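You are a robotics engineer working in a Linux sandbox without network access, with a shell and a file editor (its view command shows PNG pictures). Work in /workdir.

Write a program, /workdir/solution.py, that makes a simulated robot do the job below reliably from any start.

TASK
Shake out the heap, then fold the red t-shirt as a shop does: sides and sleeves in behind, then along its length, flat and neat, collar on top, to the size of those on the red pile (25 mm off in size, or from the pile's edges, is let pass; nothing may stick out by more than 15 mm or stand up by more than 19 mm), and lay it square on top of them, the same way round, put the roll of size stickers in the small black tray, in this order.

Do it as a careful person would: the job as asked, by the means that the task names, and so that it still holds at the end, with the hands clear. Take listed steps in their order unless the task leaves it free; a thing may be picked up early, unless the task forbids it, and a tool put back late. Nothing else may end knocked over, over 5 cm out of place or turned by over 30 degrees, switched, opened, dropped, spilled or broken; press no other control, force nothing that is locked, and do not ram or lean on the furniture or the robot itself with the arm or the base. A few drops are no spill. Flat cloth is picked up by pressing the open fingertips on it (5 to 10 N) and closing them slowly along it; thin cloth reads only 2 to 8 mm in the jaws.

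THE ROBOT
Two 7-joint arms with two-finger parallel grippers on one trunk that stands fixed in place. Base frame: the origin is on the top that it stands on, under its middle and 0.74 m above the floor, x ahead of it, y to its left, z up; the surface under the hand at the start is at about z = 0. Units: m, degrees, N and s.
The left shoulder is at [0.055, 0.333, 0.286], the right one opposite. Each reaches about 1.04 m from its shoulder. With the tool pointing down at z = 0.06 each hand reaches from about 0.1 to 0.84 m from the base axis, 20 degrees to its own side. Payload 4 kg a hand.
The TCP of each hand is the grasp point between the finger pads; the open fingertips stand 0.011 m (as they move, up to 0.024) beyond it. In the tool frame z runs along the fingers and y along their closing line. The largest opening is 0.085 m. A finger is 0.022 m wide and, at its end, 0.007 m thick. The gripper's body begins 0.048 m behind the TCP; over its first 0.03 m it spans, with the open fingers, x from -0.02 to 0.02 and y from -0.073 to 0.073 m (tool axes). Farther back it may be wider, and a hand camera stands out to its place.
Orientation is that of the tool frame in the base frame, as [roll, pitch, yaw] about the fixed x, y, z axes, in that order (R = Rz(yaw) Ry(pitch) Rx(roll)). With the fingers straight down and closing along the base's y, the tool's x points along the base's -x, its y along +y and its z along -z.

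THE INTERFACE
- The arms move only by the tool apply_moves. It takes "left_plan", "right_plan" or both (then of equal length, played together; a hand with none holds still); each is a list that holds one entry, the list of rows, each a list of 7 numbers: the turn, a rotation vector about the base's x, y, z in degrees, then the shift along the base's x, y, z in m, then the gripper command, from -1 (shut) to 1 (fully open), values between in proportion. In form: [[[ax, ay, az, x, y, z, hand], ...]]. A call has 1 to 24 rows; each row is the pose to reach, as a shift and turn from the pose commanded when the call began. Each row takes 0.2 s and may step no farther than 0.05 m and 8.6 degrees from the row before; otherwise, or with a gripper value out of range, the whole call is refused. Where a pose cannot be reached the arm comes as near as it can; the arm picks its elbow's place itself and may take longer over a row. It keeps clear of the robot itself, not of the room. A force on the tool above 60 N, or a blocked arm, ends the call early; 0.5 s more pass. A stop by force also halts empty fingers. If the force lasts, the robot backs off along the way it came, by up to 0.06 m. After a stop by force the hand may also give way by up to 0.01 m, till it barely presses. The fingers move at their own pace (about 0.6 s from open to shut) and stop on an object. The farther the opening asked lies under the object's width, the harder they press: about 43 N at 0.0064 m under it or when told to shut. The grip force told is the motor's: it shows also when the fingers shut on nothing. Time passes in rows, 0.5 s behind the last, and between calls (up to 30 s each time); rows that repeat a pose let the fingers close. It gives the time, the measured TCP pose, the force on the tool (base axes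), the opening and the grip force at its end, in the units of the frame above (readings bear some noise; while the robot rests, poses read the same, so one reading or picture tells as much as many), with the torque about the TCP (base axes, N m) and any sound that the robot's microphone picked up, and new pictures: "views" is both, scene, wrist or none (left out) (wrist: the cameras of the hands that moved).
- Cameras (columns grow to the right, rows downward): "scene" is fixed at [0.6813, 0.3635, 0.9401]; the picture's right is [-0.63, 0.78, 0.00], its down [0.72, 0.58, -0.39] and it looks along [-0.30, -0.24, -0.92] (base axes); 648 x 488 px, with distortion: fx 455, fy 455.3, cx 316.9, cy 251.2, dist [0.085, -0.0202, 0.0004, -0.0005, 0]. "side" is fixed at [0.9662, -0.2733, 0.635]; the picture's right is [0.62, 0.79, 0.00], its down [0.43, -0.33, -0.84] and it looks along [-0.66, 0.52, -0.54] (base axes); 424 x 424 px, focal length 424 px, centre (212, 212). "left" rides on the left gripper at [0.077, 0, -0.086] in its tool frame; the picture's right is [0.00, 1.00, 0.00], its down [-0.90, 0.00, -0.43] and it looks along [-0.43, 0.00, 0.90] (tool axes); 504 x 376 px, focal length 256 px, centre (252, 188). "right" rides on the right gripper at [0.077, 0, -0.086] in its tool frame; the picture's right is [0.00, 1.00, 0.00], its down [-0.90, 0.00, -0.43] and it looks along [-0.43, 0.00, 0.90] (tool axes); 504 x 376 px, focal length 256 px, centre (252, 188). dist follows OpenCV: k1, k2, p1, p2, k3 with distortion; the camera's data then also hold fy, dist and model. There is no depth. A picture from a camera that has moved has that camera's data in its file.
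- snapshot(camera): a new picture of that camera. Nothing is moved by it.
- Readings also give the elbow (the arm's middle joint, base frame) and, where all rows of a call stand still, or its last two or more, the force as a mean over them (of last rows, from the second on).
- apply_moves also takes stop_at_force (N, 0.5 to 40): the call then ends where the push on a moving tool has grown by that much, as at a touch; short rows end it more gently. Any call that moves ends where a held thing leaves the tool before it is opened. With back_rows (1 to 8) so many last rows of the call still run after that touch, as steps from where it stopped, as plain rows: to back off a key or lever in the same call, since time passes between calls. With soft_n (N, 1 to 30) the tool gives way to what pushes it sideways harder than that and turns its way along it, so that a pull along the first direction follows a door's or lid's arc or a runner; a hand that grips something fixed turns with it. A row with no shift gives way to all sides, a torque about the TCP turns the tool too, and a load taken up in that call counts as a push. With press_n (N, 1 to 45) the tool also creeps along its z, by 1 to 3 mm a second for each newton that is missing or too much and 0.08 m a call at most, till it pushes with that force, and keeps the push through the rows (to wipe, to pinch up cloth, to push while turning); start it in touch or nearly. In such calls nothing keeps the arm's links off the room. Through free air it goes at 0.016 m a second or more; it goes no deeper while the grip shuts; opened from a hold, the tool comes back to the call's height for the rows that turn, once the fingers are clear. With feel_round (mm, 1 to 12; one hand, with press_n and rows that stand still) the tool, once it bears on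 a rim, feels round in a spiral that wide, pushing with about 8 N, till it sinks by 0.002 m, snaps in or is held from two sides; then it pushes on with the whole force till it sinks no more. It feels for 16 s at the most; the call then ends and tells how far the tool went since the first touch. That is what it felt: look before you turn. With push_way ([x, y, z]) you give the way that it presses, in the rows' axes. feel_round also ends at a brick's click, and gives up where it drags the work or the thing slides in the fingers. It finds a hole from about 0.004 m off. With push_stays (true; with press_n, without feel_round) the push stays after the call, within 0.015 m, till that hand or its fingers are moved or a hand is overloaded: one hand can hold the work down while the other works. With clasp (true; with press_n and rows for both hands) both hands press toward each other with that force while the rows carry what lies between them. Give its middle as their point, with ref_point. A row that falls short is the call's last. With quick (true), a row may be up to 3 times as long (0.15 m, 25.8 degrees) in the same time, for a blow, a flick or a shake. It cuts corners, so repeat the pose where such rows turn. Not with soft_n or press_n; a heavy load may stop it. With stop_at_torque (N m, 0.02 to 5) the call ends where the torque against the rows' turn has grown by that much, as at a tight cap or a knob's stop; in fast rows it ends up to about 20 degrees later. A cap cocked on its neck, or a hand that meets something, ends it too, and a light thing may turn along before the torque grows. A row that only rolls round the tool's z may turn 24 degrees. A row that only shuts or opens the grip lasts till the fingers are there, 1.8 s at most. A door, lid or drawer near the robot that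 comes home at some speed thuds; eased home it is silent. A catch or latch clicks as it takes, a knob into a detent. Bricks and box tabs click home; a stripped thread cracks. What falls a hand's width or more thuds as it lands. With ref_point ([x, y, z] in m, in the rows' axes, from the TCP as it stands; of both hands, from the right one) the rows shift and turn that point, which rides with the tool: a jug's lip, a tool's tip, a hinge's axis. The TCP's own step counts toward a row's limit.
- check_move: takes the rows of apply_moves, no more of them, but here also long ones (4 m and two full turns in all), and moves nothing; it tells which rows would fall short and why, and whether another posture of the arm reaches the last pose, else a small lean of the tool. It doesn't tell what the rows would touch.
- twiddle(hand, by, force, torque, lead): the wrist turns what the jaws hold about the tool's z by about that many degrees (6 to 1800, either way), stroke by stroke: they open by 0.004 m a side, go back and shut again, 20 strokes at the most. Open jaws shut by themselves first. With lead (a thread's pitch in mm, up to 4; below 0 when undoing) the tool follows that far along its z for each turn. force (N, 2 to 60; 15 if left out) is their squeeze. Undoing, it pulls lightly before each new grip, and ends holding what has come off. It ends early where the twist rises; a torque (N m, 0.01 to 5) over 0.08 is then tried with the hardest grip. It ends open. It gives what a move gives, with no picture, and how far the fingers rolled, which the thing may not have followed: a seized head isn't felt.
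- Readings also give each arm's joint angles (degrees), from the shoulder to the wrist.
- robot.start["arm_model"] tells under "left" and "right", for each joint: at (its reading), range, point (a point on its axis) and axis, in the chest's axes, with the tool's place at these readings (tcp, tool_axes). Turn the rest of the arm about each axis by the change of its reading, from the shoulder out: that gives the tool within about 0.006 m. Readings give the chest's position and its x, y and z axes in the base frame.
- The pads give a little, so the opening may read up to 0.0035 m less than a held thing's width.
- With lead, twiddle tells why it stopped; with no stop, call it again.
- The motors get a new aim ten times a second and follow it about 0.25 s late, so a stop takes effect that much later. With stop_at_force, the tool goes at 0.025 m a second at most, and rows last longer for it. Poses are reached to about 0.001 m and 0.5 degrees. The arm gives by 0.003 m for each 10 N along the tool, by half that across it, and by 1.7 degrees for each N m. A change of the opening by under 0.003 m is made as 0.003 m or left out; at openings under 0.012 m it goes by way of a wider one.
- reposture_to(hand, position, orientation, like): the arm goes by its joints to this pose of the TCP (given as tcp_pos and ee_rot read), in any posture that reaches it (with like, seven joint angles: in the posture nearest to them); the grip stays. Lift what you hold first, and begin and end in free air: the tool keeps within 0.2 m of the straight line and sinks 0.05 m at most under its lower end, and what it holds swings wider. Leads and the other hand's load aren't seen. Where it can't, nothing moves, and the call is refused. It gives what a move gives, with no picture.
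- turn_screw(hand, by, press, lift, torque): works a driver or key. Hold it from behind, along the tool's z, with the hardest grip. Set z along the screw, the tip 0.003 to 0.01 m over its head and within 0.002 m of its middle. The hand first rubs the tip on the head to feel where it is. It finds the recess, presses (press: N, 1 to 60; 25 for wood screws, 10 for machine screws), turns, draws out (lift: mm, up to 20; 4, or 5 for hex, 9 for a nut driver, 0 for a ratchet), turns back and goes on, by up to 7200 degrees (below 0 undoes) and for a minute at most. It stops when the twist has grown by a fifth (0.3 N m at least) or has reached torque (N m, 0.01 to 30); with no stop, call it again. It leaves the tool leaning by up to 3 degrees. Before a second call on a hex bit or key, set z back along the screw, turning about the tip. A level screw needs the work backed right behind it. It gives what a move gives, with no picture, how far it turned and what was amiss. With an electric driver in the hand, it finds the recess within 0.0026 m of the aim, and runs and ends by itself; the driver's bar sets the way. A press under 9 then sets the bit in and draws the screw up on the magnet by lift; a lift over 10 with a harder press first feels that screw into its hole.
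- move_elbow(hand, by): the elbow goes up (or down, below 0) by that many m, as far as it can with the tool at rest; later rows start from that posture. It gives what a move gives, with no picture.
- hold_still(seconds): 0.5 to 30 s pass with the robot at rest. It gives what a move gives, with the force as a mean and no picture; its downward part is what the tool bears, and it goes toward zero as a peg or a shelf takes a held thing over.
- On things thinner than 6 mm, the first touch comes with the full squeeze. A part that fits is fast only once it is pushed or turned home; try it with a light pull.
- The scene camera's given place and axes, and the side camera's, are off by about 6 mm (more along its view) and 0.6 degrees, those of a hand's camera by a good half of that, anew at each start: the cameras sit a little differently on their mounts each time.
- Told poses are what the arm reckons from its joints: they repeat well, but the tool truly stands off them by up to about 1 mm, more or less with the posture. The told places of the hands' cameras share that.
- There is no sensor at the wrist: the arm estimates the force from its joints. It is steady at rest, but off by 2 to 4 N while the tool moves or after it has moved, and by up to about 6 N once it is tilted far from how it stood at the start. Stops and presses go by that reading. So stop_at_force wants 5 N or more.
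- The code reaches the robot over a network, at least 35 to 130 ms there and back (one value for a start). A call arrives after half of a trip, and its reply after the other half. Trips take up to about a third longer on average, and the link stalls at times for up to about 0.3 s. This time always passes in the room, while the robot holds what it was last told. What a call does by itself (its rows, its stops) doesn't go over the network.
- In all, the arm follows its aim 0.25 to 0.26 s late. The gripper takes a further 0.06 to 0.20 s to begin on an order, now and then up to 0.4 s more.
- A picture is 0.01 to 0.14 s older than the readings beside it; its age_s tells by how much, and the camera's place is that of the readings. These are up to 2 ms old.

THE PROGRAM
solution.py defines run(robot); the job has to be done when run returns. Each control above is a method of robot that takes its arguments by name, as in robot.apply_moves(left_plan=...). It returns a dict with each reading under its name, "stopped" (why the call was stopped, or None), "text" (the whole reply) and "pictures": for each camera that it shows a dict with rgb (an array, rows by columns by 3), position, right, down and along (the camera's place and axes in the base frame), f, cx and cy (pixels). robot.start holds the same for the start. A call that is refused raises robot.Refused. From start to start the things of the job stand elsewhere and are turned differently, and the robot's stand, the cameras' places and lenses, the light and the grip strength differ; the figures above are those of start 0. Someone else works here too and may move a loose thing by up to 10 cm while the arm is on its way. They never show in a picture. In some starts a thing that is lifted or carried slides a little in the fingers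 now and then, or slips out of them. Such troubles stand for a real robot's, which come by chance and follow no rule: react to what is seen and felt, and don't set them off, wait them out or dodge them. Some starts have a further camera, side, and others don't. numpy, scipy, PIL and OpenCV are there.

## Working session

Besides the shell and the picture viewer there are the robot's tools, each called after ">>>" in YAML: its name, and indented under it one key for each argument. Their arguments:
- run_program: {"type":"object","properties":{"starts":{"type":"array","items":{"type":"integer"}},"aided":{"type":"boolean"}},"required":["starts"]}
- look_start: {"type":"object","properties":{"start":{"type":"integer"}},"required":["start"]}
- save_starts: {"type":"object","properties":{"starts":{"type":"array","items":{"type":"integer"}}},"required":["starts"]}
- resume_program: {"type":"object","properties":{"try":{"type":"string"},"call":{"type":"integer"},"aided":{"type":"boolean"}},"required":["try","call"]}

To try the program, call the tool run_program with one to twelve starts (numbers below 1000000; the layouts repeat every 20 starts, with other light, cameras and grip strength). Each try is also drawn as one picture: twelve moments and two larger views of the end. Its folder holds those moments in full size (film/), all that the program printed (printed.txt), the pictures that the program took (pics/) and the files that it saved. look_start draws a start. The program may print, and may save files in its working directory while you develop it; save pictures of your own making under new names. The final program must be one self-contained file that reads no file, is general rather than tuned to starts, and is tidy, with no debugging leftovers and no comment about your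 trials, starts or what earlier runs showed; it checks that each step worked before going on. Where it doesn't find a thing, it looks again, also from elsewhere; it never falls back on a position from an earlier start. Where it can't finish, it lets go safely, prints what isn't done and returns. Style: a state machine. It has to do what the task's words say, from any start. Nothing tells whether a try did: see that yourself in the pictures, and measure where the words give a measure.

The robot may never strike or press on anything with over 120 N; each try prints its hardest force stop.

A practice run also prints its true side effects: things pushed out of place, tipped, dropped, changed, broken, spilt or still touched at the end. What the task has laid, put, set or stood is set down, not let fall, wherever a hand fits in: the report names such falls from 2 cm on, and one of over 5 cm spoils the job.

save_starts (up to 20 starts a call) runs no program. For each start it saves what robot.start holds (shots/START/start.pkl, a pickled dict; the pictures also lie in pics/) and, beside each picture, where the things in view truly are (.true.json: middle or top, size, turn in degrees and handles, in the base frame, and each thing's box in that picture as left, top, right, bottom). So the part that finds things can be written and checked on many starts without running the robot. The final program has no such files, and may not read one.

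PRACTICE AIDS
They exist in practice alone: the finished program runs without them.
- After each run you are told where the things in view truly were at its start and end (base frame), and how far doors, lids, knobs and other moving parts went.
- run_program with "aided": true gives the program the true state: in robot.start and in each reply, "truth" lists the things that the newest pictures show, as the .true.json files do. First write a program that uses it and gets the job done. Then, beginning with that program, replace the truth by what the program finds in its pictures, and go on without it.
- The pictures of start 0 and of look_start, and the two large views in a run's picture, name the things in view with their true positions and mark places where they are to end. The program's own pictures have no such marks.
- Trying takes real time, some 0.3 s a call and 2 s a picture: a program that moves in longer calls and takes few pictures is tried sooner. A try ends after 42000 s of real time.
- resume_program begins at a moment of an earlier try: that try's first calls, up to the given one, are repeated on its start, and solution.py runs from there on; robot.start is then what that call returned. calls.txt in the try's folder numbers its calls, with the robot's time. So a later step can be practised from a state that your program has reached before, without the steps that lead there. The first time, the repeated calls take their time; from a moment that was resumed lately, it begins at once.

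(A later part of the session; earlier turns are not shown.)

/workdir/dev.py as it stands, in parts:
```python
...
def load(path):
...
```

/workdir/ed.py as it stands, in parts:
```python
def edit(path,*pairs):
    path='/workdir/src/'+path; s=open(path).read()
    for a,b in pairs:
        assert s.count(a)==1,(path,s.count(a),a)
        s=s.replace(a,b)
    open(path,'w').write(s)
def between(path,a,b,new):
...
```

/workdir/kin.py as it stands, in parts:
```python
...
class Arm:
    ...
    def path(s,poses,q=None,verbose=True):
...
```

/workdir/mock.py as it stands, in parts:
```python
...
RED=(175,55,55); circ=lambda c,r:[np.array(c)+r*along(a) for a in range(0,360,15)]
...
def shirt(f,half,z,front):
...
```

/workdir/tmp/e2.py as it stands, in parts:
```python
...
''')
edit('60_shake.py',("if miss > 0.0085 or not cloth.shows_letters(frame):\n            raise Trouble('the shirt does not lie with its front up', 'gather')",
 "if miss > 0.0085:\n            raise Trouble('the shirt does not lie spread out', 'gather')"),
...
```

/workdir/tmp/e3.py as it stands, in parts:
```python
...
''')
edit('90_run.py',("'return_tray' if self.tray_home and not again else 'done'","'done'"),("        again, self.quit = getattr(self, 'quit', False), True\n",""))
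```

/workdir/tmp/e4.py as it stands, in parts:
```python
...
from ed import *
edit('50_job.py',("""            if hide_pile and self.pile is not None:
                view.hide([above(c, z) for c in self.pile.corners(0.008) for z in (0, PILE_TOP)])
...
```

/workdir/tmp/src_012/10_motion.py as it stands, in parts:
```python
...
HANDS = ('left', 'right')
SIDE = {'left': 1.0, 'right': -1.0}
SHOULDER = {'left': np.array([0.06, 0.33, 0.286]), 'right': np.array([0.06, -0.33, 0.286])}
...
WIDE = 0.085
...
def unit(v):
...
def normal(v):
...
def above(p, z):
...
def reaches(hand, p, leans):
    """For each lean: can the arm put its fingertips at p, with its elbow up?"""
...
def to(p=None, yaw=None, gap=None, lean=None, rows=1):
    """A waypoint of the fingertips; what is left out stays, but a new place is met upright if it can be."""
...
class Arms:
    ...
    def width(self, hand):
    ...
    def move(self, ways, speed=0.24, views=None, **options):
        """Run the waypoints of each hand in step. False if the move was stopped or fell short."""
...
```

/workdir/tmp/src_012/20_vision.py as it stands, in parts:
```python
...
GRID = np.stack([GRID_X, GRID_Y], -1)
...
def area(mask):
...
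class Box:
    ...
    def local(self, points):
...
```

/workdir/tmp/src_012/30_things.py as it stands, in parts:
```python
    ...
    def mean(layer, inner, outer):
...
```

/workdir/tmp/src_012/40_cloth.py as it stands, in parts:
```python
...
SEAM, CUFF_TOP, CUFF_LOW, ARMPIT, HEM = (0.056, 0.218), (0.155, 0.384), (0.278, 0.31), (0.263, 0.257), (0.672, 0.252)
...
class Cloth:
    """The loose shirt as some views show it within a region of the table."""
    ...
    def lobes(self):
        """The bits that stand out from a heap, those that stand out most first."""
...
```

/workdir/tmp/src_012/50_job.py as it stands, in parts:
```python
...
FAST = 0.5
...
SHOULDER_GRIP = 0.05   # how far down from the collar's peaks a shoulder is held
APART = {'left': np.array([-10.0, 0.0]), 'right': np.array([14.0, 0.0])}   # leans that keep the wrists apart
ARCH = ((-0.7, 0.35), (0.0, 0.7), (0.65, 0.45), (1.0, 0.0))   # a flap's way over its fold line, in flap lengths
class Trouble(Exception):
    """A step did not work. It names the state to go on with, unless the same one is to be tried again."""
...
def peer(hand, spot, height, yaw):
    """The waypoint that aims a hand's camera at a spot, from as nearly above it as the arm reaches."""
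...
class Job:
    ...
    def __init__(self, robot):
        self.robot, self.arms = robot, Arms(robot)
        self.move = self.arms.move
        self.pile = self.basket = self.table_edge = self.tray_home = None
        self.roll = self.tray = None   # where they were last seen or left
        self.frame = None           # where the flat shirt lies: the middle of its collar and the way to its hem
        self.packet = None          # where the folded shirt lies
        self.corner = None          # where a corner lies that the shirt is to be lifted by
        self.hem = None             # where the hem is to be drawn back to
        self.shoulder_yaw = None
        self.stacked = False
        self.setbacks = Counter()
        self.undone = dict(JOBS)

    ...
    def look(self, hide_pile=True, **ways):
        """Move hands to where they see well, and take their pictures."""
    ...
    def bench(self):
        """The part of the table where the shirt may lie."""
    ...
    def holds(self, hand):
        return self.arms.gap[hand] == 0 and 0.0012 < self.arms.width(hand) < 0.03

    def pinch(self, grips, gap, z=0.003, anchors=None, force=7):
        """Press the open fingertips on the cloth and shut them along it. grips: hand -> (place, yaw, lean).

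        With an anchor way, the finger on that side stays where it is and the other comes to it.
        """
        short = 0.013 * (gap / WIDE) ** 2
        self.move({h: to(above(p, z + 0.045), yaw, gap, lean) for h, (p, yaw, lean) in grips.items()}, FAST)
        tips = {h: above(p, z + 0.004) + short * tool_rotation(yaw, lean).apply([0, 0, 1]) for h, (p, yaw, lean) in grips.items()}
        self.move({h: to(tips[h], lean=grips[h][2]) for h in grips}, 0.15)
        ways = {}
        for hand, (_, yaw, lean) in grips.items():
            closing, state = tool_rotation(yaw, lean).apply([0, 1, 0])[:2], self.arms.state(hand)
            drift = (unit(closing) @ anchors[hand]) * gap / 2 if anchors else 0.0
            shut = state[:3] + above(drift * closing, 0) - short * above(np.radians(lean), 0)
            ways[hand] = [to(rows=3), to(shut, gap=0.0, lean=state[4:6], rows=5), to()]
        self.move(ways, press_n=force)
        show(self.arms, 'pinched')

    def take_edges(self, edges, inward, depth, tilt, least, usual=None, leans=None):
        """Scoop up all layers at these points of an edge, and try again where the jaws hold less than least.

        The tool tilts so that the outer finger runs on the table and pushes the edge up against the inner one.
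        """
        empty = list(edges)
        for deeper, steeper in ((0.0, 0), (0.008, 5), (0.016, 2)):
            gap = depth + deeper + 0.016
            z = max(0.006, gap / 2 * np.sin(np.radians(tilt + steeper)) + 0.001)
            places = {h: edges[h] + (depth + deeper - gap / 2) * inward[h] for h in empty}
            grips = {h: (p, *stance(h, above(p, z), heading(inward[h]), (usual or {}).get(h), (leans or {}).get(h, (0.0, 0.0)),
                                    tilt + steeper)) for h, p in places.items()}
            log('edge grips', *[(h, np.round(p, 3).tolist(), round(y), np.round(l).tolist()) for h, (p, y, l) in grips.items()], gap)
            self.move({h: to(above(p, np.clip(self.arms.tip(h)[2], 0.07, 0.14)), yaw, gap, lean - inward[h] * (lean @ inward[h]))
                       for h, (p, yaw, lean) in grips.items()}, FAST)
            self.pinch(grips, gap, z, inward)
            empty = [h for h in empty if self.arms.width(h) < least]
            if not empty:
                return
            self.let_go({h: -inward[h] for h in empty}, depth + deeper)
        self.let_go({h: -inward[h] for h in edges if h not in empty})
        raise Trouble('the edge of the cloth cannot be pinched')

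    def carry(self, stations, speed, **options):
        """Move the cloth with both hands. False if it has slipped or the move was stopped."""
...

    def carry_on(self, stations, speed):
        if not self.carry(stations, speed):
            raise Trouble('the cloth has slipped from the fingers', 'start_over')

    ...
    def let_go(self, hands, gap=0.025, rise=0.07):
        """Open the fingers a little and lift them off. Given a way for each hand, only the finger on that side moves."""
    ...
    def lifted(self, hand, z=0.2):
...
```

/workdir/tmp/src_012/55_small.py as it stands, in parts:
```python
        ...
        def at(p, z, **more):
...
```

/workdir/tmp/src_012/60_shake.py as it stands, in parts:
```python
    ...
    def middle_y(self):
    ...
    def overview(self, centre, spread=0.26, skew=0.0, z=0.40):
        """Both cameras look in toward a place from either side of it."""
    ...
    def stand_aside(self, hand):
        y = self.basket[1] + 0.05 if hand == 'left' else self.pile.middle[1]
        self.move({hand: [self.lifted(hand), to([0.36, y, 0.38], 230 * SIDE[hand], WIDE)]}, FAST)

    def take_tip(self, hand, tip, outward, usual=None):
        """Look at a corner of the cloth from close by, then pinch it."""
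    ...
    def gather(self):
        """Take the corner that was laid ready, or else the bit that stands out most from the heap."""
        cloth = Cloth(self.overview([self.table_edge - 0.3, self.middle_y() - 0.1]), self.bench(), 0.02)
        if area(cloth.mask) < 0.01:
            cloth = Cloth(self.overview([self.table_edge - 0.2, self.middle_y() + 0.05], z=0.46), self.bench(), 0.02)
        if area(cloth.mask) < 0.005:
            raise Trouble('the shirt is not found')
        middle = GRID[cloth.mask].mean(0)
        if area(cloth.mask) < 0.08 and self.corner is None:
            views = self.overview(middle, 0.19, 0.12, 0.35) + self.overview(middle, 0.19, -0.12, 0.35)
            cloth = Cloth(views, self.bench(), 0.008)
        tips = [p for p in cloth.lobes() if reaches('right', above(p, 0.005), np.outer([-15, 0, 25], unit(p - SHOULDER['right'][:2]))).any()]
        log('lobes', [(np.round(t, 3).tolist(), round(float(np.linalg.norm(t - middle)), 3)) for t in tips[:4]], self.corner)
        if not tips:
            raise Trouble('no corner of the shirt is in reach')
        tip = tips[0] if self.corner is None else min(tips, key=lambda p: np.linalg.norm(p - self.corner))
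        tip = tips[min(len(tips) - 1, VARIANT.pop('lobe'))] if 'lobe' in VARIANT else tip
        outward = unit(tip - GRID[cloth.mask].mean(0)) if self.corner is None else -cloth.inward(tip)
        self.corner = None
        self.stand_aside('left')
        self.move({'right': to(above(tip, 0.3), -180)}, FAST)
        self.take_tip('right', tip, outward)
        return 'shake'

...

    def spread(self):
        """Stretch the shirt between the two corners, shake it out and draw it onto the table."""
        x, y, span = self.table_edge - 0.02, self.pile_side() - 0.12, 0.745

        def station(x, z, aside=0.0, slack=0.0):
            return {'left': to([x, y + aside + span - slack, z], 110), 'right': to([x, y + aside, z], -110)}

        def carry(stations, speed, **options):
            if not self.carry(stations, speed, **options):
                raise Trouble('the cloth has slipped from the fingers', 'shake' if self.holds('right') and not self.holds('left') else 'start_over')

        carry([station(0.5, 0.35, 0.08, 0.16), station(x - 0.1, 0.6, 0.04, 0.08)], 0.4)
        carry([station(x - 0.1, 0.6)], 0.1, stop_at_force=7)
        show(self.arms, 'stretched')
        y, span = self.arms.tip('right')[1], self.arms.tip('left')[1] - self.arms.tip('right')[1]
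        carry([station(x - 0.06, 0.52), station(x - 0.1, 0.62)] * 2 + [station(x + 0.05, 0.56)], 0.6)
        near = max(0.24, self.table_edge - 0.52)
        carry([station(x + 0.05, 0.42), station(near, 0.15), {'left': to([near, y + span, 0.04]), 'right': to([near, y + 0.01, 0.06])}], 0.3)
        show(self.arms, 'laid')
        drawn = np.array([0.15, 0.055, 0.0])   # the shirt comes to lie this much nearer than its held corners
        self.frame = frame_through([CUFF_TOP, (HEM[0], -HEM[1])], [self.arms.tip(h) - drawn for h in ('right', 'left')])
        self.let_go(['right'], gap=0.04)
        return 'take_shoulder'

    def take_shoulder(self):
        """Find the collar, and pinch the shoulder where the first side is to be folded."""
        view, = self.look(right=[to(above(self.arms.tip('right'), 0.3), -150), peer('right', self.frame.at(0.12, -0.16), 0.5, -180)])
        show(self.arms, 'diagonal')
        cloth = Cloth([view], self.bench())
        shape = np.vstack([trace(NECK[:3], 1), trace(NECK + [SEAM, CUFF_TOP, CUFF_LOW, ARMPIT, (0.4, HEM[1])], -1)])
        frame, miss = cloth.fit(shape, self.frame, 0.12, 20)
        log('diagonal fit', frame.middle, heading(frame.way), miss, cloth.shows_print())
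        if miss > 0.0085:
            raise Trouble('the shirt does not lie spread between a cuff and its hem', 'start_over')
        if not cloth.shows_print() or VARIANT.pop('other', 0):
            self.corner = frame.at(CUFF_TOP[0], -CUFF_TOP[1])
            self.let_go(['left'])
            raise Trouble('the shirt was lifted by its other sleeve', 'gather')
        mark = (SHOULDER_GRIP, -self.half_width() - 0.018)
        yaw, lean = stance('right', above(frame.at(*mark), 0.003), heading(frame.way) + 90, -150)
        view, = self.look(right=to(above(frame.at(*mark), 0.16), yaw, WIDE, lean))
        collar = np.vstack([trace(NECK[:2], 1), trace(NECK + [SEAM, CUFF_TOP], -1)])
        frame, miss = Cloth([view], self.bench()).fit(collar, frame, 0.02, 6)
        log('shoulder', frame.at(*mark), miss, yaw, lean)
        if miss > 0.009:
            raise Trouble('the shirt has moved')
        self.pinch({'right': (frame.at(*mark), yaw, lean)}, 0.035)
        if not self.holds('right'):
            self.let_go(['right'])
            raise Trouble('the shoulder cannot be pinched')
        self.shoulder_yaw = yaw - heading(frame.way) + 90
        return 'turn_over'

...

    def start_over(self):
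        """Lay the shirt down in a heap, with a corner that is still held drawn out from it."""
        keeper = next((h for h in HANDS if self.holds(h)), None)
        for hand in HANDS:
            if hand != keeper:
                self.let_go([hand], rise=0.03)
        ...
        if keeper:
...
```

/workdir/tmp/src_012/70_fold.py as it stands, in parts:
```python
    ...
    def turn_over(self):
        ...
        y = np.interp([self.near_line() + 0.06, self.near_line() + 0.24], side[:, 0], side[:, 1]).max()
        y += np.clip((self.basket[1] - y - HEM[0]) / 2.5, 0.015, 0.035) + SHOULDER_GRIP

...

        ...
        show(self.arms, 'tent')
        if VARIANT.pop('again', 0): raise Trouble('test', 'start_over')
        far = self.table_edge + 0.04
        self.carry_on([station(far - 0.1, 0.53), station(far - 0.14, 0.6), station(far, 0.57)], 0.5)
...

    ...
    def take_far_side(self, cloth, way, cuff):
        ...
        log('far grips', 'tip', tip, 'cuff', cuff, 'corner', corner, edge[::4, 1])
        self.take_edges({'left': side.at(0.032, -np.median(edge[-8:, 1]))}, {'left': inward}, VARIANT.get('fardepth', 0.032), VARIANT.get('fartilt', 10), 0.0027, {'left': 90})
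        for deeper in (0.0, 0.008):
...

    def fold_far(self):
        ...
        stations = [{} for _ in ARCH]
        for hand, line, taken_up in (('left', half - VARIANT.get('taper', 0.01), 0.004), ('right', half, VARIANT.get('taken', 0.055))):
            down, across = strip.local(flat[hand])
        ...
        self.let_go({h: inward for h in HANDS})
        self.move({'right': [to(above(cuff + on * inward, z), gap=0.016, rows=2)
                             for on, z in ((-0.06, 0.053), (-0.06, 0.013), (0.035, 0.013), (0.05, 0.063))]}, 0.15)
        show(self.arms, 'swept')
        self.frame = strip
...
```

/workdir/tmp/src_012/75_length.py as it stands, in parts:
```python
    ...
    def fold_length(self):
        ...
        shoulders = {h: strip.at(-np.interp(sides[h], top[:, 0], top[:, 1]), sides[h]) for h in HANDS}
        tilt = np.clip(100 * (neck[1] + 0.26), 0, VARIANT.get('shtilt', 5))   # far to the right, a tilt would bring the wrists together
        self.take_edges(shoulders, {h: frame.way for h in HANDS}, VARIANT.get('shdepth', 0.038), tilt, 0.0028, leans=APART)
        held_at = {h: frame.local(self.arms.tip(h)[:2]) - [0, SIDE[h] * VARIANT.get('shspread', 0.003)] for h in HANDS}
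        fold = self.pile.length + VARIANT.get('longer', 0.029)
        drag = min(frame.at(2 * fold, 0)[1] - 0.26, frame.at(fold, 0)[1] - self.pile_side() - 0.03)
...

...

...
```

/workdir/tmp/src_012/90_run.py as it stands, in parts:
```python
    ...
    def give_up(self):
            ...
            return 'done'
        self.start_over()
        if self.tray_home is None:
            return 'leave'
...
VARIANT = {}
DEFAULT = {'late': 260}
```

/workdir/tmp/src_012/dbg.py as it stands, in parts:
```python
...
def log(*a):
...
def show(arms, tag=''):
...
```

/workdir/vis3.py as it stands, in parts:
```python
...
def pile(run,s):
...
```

```bash
cd /workdir; grep -n "holds(" src/55_small.py | head; cat > tmp/e1.py <<'E'
import sys; sys.path.insert(0,'/workdir')
from ed import *
edit('50_job.py',
 ("0.0012 < self.arms.width(hand) < 0.03","0.0012 < self.arms.width(hand) < 0.016"),
 ("usual=None, leans=None):\n","usual=None, leans=None, outside=0.016):\n"),
 ("gap = depth + deeper + 0.016","gap = depth + deeper + outside"),
 ("empty = [h for h in empty if self.arms.width(h) < least]","empty = [h for h in empty if self.arms.width(h) < least or not self.holds(h)]"),
 ("        self.corner = None          # where a corner lies that the shirt is to be lifted by\n",
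  "        self.corner = None          # where a corner lies that the shirt is to be lifted by, and the way it points\n        self.hand_over = False      # whether the next corner that is left in the left hand goes to the right one\n"),
 ("    def pinch(self, grips,","    def holder(self):\n        return next((hand for hand in HANDS if self.holds(hand)), None)\n\n    def pinch(self, grips,"))
edit('60_shake.py',
 ("""        y = self.basket[1] + 0.05 if hand == 'left' else self.pile.middle[1]
        self.move({hand: [self.lifted(hand), to([0.36, y, 0.38], 230 * SIDE[hand], WIDE)]}, FAST)
""","""        place = [0.36, self.basket[1] + 0.05 if hand == 'left' else self.pile.middle[1], 0.38]
        if np.linalg.norm(self.arms.tip(hand) - place) > 0.02:
            self.move({hand: [self.lifted(hand), to(place, 230 * SIDE[hand], WIDE)]}, FAST)
"""))
between('60_shake.py',"        middle = GRID[cloth.mask].mean(0)\n","    def spread(self):",'''        corner, self.corner = self.corner, None
        tip, outward = (cloth.tip(corner[1], corner[0], 0.13), corner[1]) if corner else self.outermost(cloth)
        if tip is None:
            raise Trouble('no corner of the shirt is in reach')
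        self.stand_aside('left')
        self.move({'right': to(above(tip, 0.3), -180)}, FAST)
        self.take_tip('right', tip, outward)
        return 'shake'

    def outermost(self, cloth):
        """The bit in reach that stands out most from the heap, and the way it points."""
        if area(cloth.mask) < 0.08:
            middle = GRID[cloth.mask].mean(0)
            cloth = Cloth(self.overview(middle, 0.19, 0.12, 0.35) + self.overview(middle, 0.19, -0.12, 0.35), self.bench(), 0.008)
        tips = [p for p in cloth.lobes() if reaches('right', above(p, 0.005), np.outer([-15, 0, 25], unit(p - SHOULDER['right'][:2]))).any()]
        log('lobes', [np.round(t, 3).tolist() for t in tips[:4]])
        if 'lobe' in VARIANT: tips = tips[min(len(tips) - 1, VARIANT.pop('lobe')):]
        return (tips[0], unit(tips[0] - GRID[cloth.mask].mean(0))) if tips else (None, None)

    def shake(self):
        """Let the shirt hang from one hand, shake it, draw it off so that its lowest corner trails, and take that with the other."""
        hand = self.holder()
        if hand is None:
            return 'gather'
        other = HANDS[hand == 'left']
        self.stand_aside(other)
        y, draw = (min(self.middle_y() + 0.08, 0.3), -0.6) if hand == 'right' else (self.middle_y() - 0.22, 0.56)
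        top, end = np.array([0.47, y, 0.88]), np.array([0.40, y + draw, 0.33])
        for way, speed in (([self.lifted(hand, 0.25), to(top, 140 * SIDE[hand])], 0.4),
                           ([to(top - [0, 0, 0.08]), to(top)] * 3 + [to(rows=2)], 0.7),
                           ([to(top + [0, 0.02 * SIDE[hand], -0.14]), to(end, 100 * SIDE[hand])], 0.3)):
            self.move({hand: way}, speed)
            if not self.holds(hand):
                raise Trouble('the cloth has slipped from the fingers', 'start_over')
        outward = unit((top - end)[:2])
        view, = self.look(**{other: peer(other, top[:2] - 0.02 * outward, 0.5, 180 * SIDE[other])})
        show(self.arms, 'trailing')
        tip = Cloth([view], self.bench(), 0.006).tip(outward)
        if tip is None:
            raise Trouble('no corner trails on the table')
        tangled = np.linalg.norm(above(tip, 0) - end) < 0.53
        if tangled:
            self.move({hand: to(above(tip - 0.2 * outward, 0.06))})
            self.let_go([hand], gap=0.04)
            self.stand_aside(hand)
        self.take_tip(other, tip, outward, 110 * SIDE[other])
        if tangled:
            raise Trouble('the shirt did not hang from a corner')
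        return 'spread'

''')
edit('60_shake.py',
 ("""        def carry(stations, speed, **options):
            if not self.carry(stations, speed, **options):
                raise Trouble('the cloth has slipped from the fingers', 'shake' if self.holds('right') and not self.holds('left') else 'start_over')

""",""),
 ("        carry([station(0.5,","        self.carry_on([station(0.5,"),
 ("        carry([station(x - 0.1, 0.6)]","        self.carry_on([station(x - 0.1, 0.6)]"),
 ("        carry([station(x - 0.06,","        self.carry_on([station(x - 0.06,"),
 ("        carry([station(x + 0.05, 0.42), station(near, 0.15), {'left'","        self.carry_on([station(x + 0.05, 0.42), station(near, 0.15),\n                       {'left'"),
 ("self.corner = frame.at(CUFF_TOP[0], -CUFF_TOP[1])","self.corner = frame.at(CUFF_TOP[0], -CUFF_TOP[1]), -unit(normal(frame.way) + 0.3 * frame.way)"))
edit('50_job.py',("""    def carry_on(self, stations, speed):
        if not self.carry(stations, speed):""","""    def carry_on(self, stations, speed, **options):
        if not self.carry(stations, speed, **options):"""))
between('60_shake.py',"    def start_over(self):",None,'''    def keep_one_hold(self):
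        """Let go and stand aside with all hands but one that holds the shirt. Gives that one."""
        keeper = self.holder()
        for hand in HANDS:
            if hand != keeper:
                self.let_go([hand], rise=0.03)
                self.stand_aside(hand)
        return keeper

    def lay_down(self, hand):
        """Lay the shirt in a heap, with the corner that is held drawn out from it."""
        top = np.array([self.table_edge - 0.28, min(self.middle_y() + 0.06, 0.3), 0.86])
        self.corner = top[:2] - [0.0, 0.22], np.array([0.0, -1.0])
        self.move({hand: [self.lifted(hand, 0.25), to(top, 140 * SIDE[hand]), to(rows=4)]}, 0.35)
        self.move({hand: [to(above(top, 0.27)), to(above(self.corner[0], 0.014))]}, 0.3)
        self.let_go([hand], gap=0.04)
        show(self.arms, 'heaped')

    def start_over(self):
        """Shake the shirt anew. The left hand should have its hem; in case it has not, every other time it hands its corner over."""
        if self.keep_one_hold() == 'left':
            if self.hand_over:
                self.lay_down('left')
            self.hand_over = not self.hand_over
        return 'shake'
''')
edit('90_run.py',("        self.start_over()\n","        if self.keep_one_hold():\n            self.lay_down(self.holder())\n"))
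E
python tmp/e1.py; grep -n "def tip" -A12 src/40_cloth.py; grep -n "def clear_roll" -A22 src/55_small.py | cut -c1-170
```

```text
56:        held = self.holds('left')
60:    def tip(self, way, near=None, reach=1.0):
61-        """The point of the rim farthest along way (within reach of near); None if there is no rim."""
62-        rim = self.rim if near is None else self.rim[np.linalg.norm(self.rim - near, axis=1) < reach]
63-        if len(rim) == 0:
64-            return None
65-        lead = rim @ unit(way)
66-        best = rim[lead.argmax()]
67-        return rim[(lead > lead.max() - 0.003) & (np.linalg.norm(rim - best, axis=1) < 0.02)].mean(0)
68-
69-    def inward(self, point, radius=0.04):
70-        """The way from a point of the rim into the cloth."""
71-        close = self.mask & (np.linalg.norm(GRID - point, axis=-1) < radius)
72-        return unit(GRID[close].mean(0) - point) if close.any() else np.zeros(2)
68:    def clear_roll(self):
69-        """Set the roll aside, beside the basket, to make room for the shirt."""
70-        self.carry_roll(np.array([self.table_edge - 0.05, self.basket[1] + 0.04]))
71-        return 'clear_tray'
72-
73-    def clear_tray(self):
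74-        self.carry_tray(np.array([self.table_edge - 0.172, self.basket[1] + 0.095]))
75-        return 'gather'
76-
77-    def return_tray(self):
78-        self.carry_tray(self.tray_home.middle, self.tray_home.way)
79-        self.tray = self.approach(find_tray, self.tray).middle
80-        log('tray back', self.tray - self.tray_home.middle)
81-        if np.linalg.norm(self.tray - self.tray_home.middle) > 0.025:
82-            raise Trouble('the tray does not stand where it stood')
83-        self.undone.pop('tray', None)
84-        return 'stow_roll' if self.stacked else 'leave'
85-
86-    def stow_roll(self):
87-        self.carry_roll(self.tray, 0.004, TRAY_TOP)
88-        return 'check_roll'
89-
90-    def check_roll(self):
```

```bash
cd /workdir; cat > tmp/e2.py <<'E'
import sys; sys.path.insert(0,'/workdir')
from ed import *
edit('70_fold.py',
 ("y += np.clip((self.basket[1] - y - HEM[0]) / 2.5, 0.015, 0.035) + SHOULDER_GRIP","y += np.clip(self.basket[1] - y - HEM[0] - 0.028, 0.015, 0.05) + SHOULDER_GRIP"),
 ("VARIANT.get('fartilt', 10), 0.0027,","VARIANT.get('fartilt', 10), 0.002,"),
 ("VARIANT.get('taper', 0.01)","VARIANT.get('taper', 0.013)"),
 ("VARIANT.get('taken', 0.055)","VARIANT.get('taken', 0.025)"),
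 ("""        self.move({'right': [to(above(cuff + on * inward, z), gap=0.016, rows=2)
                             for on, z in ((-0.06, 0.053), (-0.06, 0.013), (0.035, 0.013), (0.05, 0.063))]}, 0.15)
""","""        if 'sweep' in VARIANT:
            first, last, low = VARIANT['sweep']
            self.move({'right': [to(above(cuff + on * inward, low + up), gap=0.016, rows=2)
                                 for on, up in ((first, 0.04), (first, 0.0), (last, 0.0), (last + 0.015, 0.05))]}, 0.15)
"""),
 ("""        if VARIANT.pop('again', 0): raise Trouble('test', 'start_over')
""","""        if 'again' in VARIANT: self.move({VARIANT.pop('again'): to(gap=0.03, rows=3)}); raise Trouble('test', 'start_over')
        if VARIANT.get('stop') == 'tent': return 'done'
"""))
edit('75_length.py',
 ("""        tilt = np.clip(100 * (neck[1] + 0.26), 0, VARIANT.get('shtilt', 5))   # far to the right, a tilt would bring the wrists together
        self.take_edges(shoulders, {h: frame.way for h in HANDS}, VARIANT.get('shdepth', 0.038), tilt, 0.0028, leans=APART)
""","""        room = min(self.pile.local(p)[1] for p in shoulders.values()) - self.pile.width / 2 - KNUCKLE
        tilt = np.clip(min(100 * (neck[1] + 0.26), 1000 * (room - 0.014)), 0, 5)   # a tilt takes room, and far to the right the wrists meet
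        log('room', room)
        self.take_edges(shoulders, {h: frame.way for h in HANDS}, VARIANT.get('shdepth', 0.038), tilt, 0.0028, leans=APART,
                        outside=np.clip(room, 0.0, 0.016))
"""),
 ("VARIANT.get('longer', 0.029)","VARIANT.get('longer', 0.035)"))
edit('50_job.py',("APART = {","KNUCKLE = 0.03          # how far a finger's pad has to stay from the pile\nAPART = {"))
E
python tmp/e2.py; cat build.sh; cat variants.json | cut -c1-600; cat mk.sh
```

```text
#!/bin/bash
cd /workdir
python - <<'PY' > tmp/variants.py
import pickle,json
V=json.load(open('/workdir/variants.json'))
print('\nVARIANTS =',{round(pickle.load(open(f'/workdir/shots/{n}/start.pkl','rb'))['left_tcp_pos'][0],4):v for n,v in V.items()})
PY
cat src/10_motion.py src/dbg.py src/[2-9]*.py tmp/variants.py > solution.py
{"2":{"lobe":1,"stop":"near","late":280},"7":{"lobe":2,"stop":"near","late":280},"17":{"other":1,"stop":"near","late":280},"19":{"again":1,"stop":"near","late":280},
 "10":{"slip":0.15,"late":200},
 "4":{"late":200},"5":{"late":200},"15":{"late":200,"narrow":0.008},"6":{"late":200,"taper":0.016,"longer":0.035},"13":{"late":200,"narrow":0.008,"taper":0.004,"spread":0.017},"16":{"late":200,"fromhem":0.016,"corner":0.03,"shspread":0.007},"18":{"late":200,"taut":0.028,"behind":0.028,"longer":0.035}}
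#!/bin/bash
cd /workdir; ./build.sh; cd tmp; python ../mock.py 14 12 15 3 > m1.txt 2>&1 & cd /workdir/tmp/b; python ../../mock.py 5 9 4 0 > ../m2.txt 2>&1; wait; cat ../m1.txt ../m2.txt | sed -E 's/survey 0; find_things 2; clear_roll 4; //; s/array//g; s/\{.roll.*//' | tr '\n' ' ' | sed 's/start /\nstart /g'; echo
```

>>> save_starts:
  starts: [21,23,24,25,26,29,31,32,33,34,35,38]

```text
shots/21: start.pkl, pics/000_scene.true.json, pics/000_right.true.json, pics/000_left.true.json, pics/000_side.true.json
shots/23: start.pkl, pics/000_scene.true.json, pics/000_right.true.json, pics/000_left.true.json, pics/000_side.true.json
shots/24: start.pkl, pics/000_scene.true.json, pics/000_right.true.json, pics/000_left.true.json, pics/000_side.true.json
shots/25: start.pkl, pics/000_scene.true.json, pics/000_right.true.json, pics/000_left.true.json, pics/000_side.true.json
shots/26: start.pkl, pics/000_scene.true.json, pics/000_right.true.json, pics/000_left.true.json, pics/000_side.true.json
shots/29: start.pkl, pics/000_scene.true.json, pics/000_right.true.json, pics/000_left.true.json, pics/000_side.true.json
shots/31: start.pkl, pics/000_scene.true.json, pics/000_right.true.json, pics/000_left.true.json, pics/000_side.true.json
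shots/32: start.pkl, pics/000_scene.true.json, pics/000_right.true.json, pics/000_left.true.json, pics/000_side.true.json
shots/33: start.pkl, pics/000_scene.true.json, pics/000_right.true.json, pics/000_left.true.json, pics/000_side.true.json
shots/34: start.pkl, pics/000_scene.true.json, pics/000_right.true.json, pics/000_left.true.json, pics/000_side.true.json
shots/35: start.pkl, pics/000_scene.true.json, pics/000_right.true.json, pics/000_left.true.json, pics/000_side.true.json
shots/38: start.pkl, pics/000_scene.true.json, pics/000_right.true.json, pics/000_left.true.json, pics/000_side.true.json
```

```bash
cd /workdir; cat > variants.json <<'E'
{"21":{"again":"right","stop":"tent","late":320},"29":{"again":"left","stop":"tent","late":320},"23":{"lobe":2,"stop":"tent","late":320},
 "24":{"late":200},"25":{"late":200},"33":{"late":200},"35":{"late":200},"26":{"late":200,"taken":0.035},"32":{"late":200,"taken":0.035},
 "31":{"late":200,"taken":0.035,"sweep":[-0.04,0.015,0.019]},"38":{"late":200,"taken":0.035,"sweep":[-0.04,0.015,0.019]},"34":{"late":200,"taken":0.015}}
E
./build.sh; tail -1 solution.py | cut -c1-700; python - <<'E'
import pickle
for n in (1,21,4,24): s=pickle.load(open(f'/workdir/shots/{n}/start.pkl','rb')); print(n,s['left_tcp_pos'],s['right_tcp_pos'])
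E
sed -n 1,200p mock.py | grep -n "corner\|holds\|width\|VARIANT" | head -20; ./mk.sh 2>&1 | cut -c1-330
```

```text
VARIANTS = {0.4419: {'again': 'right', 'stop': 'tent', 'late': 320}, 0.4338: {'again': 'left', 'stop': 'tent', 'late': 320}, 0.3715: {'lobe': 2, 'stop': 'tent', 'late': 320}, 0.42: {'late': 200}, 0.4794: {'late': 200}, 0.4522: {'late': 200}, 0.5068: {'late': 200}, 0.5016: {'late': 200, 'taken': 0.035}, 0.4331: {'late': 200, 'taken': 0.035}, 0.4028: {'late': 200, 'taken': 0.035, 'sweep': [-0.04, 0.015, 0.019]}, 0.4439: {'late': 200, 'taken': 0.035, 'sweep': [-0.04, 0.015, 0.019]}, 0.4098: {'late': 200, 'taken': 0.015}}
1 [0.4347, 0.4521, 0.3565] [0.3758, 0.0172, 0.328]
21 [0.4419, 0.4249, 0.3451] [0.3756, 0.0171, 0.2894]
4 [0.4639, 0.2829, 0.3384] [0.4444, -0.1177, 0.2886]
24 [0.42, 0.1867, 0.3319] [0.446, -0.1103, 0.3051]
19:        s.obj={'roll':np.array(T['roll of size stickers']['centre'][:2]),'tray':np.array(T['small black tray']['centre'][:2])}; s.ty=T['small black tray']['yaw']; s.heap=np.array(T['red t-shirt']['centre'][:2]); s.tip=np.array(T['red t-shirt']['own_corners'][2][:2])
35:        L+=[(Box(s.obj['tray'],along(s.ty),.11,.11).corners(),.022,(45,45,48)),(circ(s.obj['roll'],.026),.028,(240,240,240)),(circ(s.obj['roll'],.012),.028,(50,40,30))]
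36:        return L+[(Box(s.o+[.395,.62],along(0),.22,.24).corners(),.1,(35,35,38))]
62:        m=Mock(n); print('start',n); P.VARIANT.clear(); P.DEFAULT={'late':0}; P.VARIANTS=P.VARIANTS if n in (2,7,17,19,10) else {}; P.LOG=open(f'/workdir/tmp/mock{n}.log','w')

start 14  surey fings clell cleay gater shake sprad taker turer folar folar folth(np.float64(0.013), 17, 35) stack(np.float64(0.014), 18, 35) insct retay stoll chell leaveDone.  time 275 calls 114  
start 12  surey fings clell cleay gater shake sprad taker turer folar folar folth(np.float64(0.013), 17, 35) stack(np.float64(0.013), 18, 35) insct retay stoll chell leaveDone.  time 280 calls 115  
start 15  surey fings clell cleay gater shake sprad taker turer folar folar folth(np.float64(0.013), 17, 35) stack(np.float64(0.014), 18, 35) insct retay stoll chell leaveDone.  time 265 calls 109  
start 3  surey fings clell cleay gater shake sprad taker turer folar folar folth stack insct retay stoll chell leaveDone.  time 263 calls 108  
start 5  surey fings clell cleay gater shake sprad taker turer folar folar folth(np.float64(0.017), 17, 35) stack(np.float64(-0.016), 17, 35) insct retay stoll chell leaveDone.  time 250 calls 104  
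start 9  surey fings clell cleay gater shake sprad taker turer folar folar folth stack(np.float64(-0.0), 16, 35) insct retay stoll chell leaveDone.  time 260 calls 107  
start 4  surey fings clell cleay gater shake sprad taker turer folar folar folth(np.float64(0.014), 17, 35) stack(np.float64(0.015), 18, 35) insct retay stoll chell leaveDone.  time 278 calls 115  
start 0  surey fings clell cleay gater shake sprad taker turer folar folar folth stack insct retay stoll chell leaveDone.  time 264 calls 108  
```

```bash
cd /workdir; sed -n 12,80p mock.py | cut -c1-260
```

```text
    if front:
        R=lambda a,b,w:[f.at(d,e) for d,e in((a,-w),(a,w),(b,w),(b,-w))]
        out+=[(R(.155,.19,.08),z,(235,235,235)),(circ(f.at(.25,0),.05),z,(240,215,60)),(R(.29,.32,.105),z,(60,160,170)),(R(.32,.35,.105),z,(70,70,82))]
    return out
class Mock(Fake):
    def __init__(s,n):
        super().__init__(n); T={t['name']:t for t in s.truth}; s.o=np.array(OFF[n]); s.n=n; s.att=None
        s.obj={'roll':np.array(T['roll of size stickers']['centre'][:2]),'tray':np.array(T['small black tray']['centre'][:2])}; s.ty=T['small black tray']['yaw']; s.heap=np.array(T['red t-shirt']['centre'][:2]); s.tip=np.array(T['red t-shirt']['own_corners'][2
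    def scene(s):
        F={}; f=sys._getframe()
        while f: F.setdefault(f.f_code.co_name,f.f_locals); f=f.f_back
        x,y,a=PILE[s.n]; w=along(a); L=[]; job=F['run'].get('job')
        short=lambda d:sym(P.NECK+[(.03,.138),(d,.138)]); full=P.NECK+[P.SEAM,P.CUFF_TOP,P.CUFF_LOW,P.ARMPIT,P.HEM]
        if {'fold_near','fold_far'}&set(F) and not 'over' in F.get('fold_far',{}): s.fr=job.frame
        if 'shake' in F:
            if 'end' in F['shake']: t=F['shake']['top'][:2]; L+=[([t,t+[.06,-.12],t+[.03,-.4],t+[-.08,-.4],t+[-.06,-.1]],0,RED)]
        elif 'take_shoulder' in F: L+=shirt(job.frame,sym(full)[:11]+[(P.HEM[0],-P.HEM[1])][:0] if 0 else [p for p in sym(full) if p not in(P.HEM,P.ARMPIT,P.CUFF_LOW)],0,1)
        elif 'fold_near' in F or 'fold_far' in F:
            if hasattr(s,'fr'): L+=shirt(s.fr,short(.672)[:6]+sym(full)[9:],0,0)
        elif 'fold_length' in F or 'draw_back' in F: L+=shirt(s.fr,short(.672),0,0)
        elif 'stack' in F: L+=shirt(Box(job.packet.at(-.176,0),job.packet.way,0,0),short(.352),.01,1)
        elif not({'inspect','return_tray','stow_roll','spread','check_roll'}&set(F)): d=P.unit(s.tip-s.heap); L+=[(circ(s.heap,.1),0,RED),([s.tip,s.heap+.06*normal(d),s.heap-.06*normal(d)],0,RED)]
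        L+=shirt(Box(np.array([x,y])-.176*w,w,0,0),short(.352),.039,1)
        L+=[(Box(s.obj['tray'],along(s.ty),.11,.11).corners(),.022,(45,45,48)),(circ(s.obj['roll'],.026),.028,(240,240,240)),(circ(s.obj['roll'],.012),.028,(50,40,30))]
        return L+[(Box(s.o+[.395,.62],along(0),.22,.24).corners(),.1,(35,35,38))]
    def picture(s,h):
        x,R,_,_=s.arm[h].fk(s.q[h]); o=x+R@[.077,0,-.086]; A=np.array([[0,1,0],[-.9024,0,-.431],[-.431,0,.9024]])@R.T
        v,u=np.indices((376,504)); d=np.dstack([(u-252)/256,(v-188)/256,u*0+1])@A; G=o+d*(-o[2]/np.minimum(d[...,2:],-1e-3))
        im=np.where((G[...,:1]<.78+s.o[0]),(160,130,95),(100,90,80)).astype(np.uint8).copy()
        for pts,z,c in s.scene():
            pts=np.array(pts); pts=np.vstack([np.linspace(a,b,8) for a,b in zip(pts,np.roll(pts,-1,0))]); q=(np.c_[pts,np.full(len(pts),z)]-o)@A.T; q=q[q[:,2]>.02]
            if len(q)>2: cv2.fillPoly(im,[np.round((q[:,:2]/q[:,2:]*256+[252,188])*8).astype(np.int32)],c,cv2.LINE_AA,3)
        return dict(rgb=im,position=o,right=A[0],down=A[1],along=A[2],f=256,cx=252,cy=188)
    def rep(s):
        d=super().rep()
        for h,a in s.arm.items(): d[h+'_elbow']=a.fk(s.q[h])[2][3].tolist()
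        d['left_gripper_force']=20; d['truth']=[]; d['pictures']={}
        return d
    def apply_moves(s,views=None,**kw):
        tcp=lambda:s.arm['left'].fk(s.q['left'])[0]; a=tcp(); s.t+=5*('press_n' in kw); d=super().apply_moves(**kw); b=tcp()
        if s.att and s.w['left']>(.055 if s.att=='roll' else .01): s.att=None
        elif s.att: s.obj[s.att]=s.obj[s.att]+(b-a)[:2]
        elif b[2]<.04 and 'press_n' not in kw:
            if .04<s.w['left']<.05 and np.linalg.norm(b[:2]-s.obj['roll'])<.02: s.att='roll'
            elif s.w['left']<.007 and np.linalg.norm(b[:2]-s.obj['tray'])<.07: s.att='tray'
        if views: d['pictures']={h:s.picture(h) for h in s.arm if views=='both' or kw.get(h+'_plan')}; s.last=d['pictures']
        return d
if __name__=='__main__':
    import builtins
    for n in map(int,sys.argv[1:]):
        m=Mock(n); print('start',n); P.VARIANT.clear(); P.DEFAULT={'late':0}; P.VARIANTS=P.VARIANTS if n in (2,7,17,19,10) else {}; P.LOG=open(f'/workdir/tmp/mock{n}.log','w')
        P.log=lambda *a,o=P.log:(o(*a),a[0]=='==' and (getattr(m,'worst',(9,))[0]<0.02 and print(m.worst,end=''),setattr(m,'worst',(9,)),print(' '+a[1][:3]+a[1][-2:],end='')))
        P.run(m); print('\ntime',round(m.t),'calls',m.ncall,{k:np.round(v,3) for k,v in m.obj.items()}); P.log=P.log.__kwdefaults__['o']
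        for h,p in m.last.items(): cv2.imwrite(f'/workdir/tmp/mock_{h}.png',p['rgb'][:,:,::-1])
```

```bash
cd /workdir; python - <<'E'
s=open('mock.py').read()
s=s.replace("L+=[([t,t+[.06,-.12],t+[.03,-.4],t+[-.08,-.4],t+[-.06,-.1]],0,RED)]","k=np.array([1,np.sign(F['shake']['draw'])*-1]); t=t+k*[0,-.3*(s.__dict__.get('tangle',0)>0)]; L+=[([t,t+k*[.06,-.12],t+k*[.03,-.3],t+k*[-.08,-.3],t+k*[-.06,-.1]],0,RED)]")
s=s.replace("P.VARIANTS=P.VARIANTS if n in (2,7,17,19,10) else {};","P.VARIANTS={}; P.DEFAULT=eval(os.environ.get('V',\"{'late':0}\")); m.tangle=P.DEFAULT.get('tangle',0);")
s=s.replace("    import builtins","    import builtins,os")
open('mock.py','w').write(s)
E
cd tmp; (V="{'again':'right','stop':'tent','late':300,'other':1}" python ../mock.py 14 5 > m1.txt 2>&1; V="{'tangle':1,'late':200}" python ../mock.py 9 >> m1.txt 2>&1) & cd /workdir/tmp/b; V="{'again':'left','stop':'tent','late':300,'lobe':1}" python ../../mock.py 12 9 > ../m2.txt 2>&1; wait; cat ../m1.txt ../m2.txt | sed 's/np.float64//g' | cut -c1-260
```

```text
start 14
 surey fings clell cleay gater shake sprad takerSetback in take_shoulder: the shirt was lifted by its other sleeve.
 gaterSetback in gather: no corner of the shirt is in reach.
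 gater shake sprad taker turerSetback in turn_over: test.
 staer shake sprad taker turerNot done: the shirt does not lie folded on the pile; the roll of stickers is not in the tray; the tray is not back in its place.

time 222 calls 94 {'roll': array([0.63, 0.44]), 'tray': array([0.508, 0.495])}
start 5
 surey fings clell cleay gater shake sprad takerSetback in take_shoulder: the shirt was lifted by its other sleeve.
 gater shake sprad taker turerSetback in turn_over: test.
 staer shake sprad taker turerNot done: the shirt does not lie folded on the pile; the roll of stickers is not in the tray; the tray is not back in its place.

time 210 calls 88 {'roll': array([0.73, 0.74]), 'tray': array([0.609, 0.795])}
start 9
 surey fings clell cleay gater shakeSetback in shake: the shirt did not hang from a corner.
 shakeSetback in shake: the shirt did not hang from a corner.
 shakeSetback in shake: the shirt did not hang from a corner.
 shakeSetback in shake: the shirt did not hang from a corner.
 shakeSetback in shake: the shirt did not hang from a corner.
 shakeSetback in shake: the shirt did not hang from a corner.
 givup retay leaveNot done: the shirt does not lie folded on the pile; the roll of stickers is not in the tray.

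time 250 calls 104 {'roll': array([0.73, 0.64]), 'tray': array([0.479, 0.463])}
start 12
 surey fings clell cleay gater shake sprad taker turerSetback in turn_over: test.
 staer shake sprad taker turerNot done: the shirt does not lie folded on the pile; the roll of stickers is not in the tray; the tray is not back in its place.

time 156 calls 66 {'roll': array([0.63, 0.54]), 'tray': array([0.508, 0.595])}
start 9
 surey fings clell cleay gater shake sprad taker turerSetback in turn_over: test.
 staer shake sprad taker turerNot done: the shirt does not lie folded on the pile; the roll of stickers is not in the tray; the tray is not back in its place.

time 156 calls 66 {'roll': array([0.73, 0.64]), 'tray': array([0.608, 0.695])}
```

```bash
cd /workdir; ./build.sh; cp -r src tmp/src_013; cp variants.json tmp/variants_013.json
```

```text
(no output)
```

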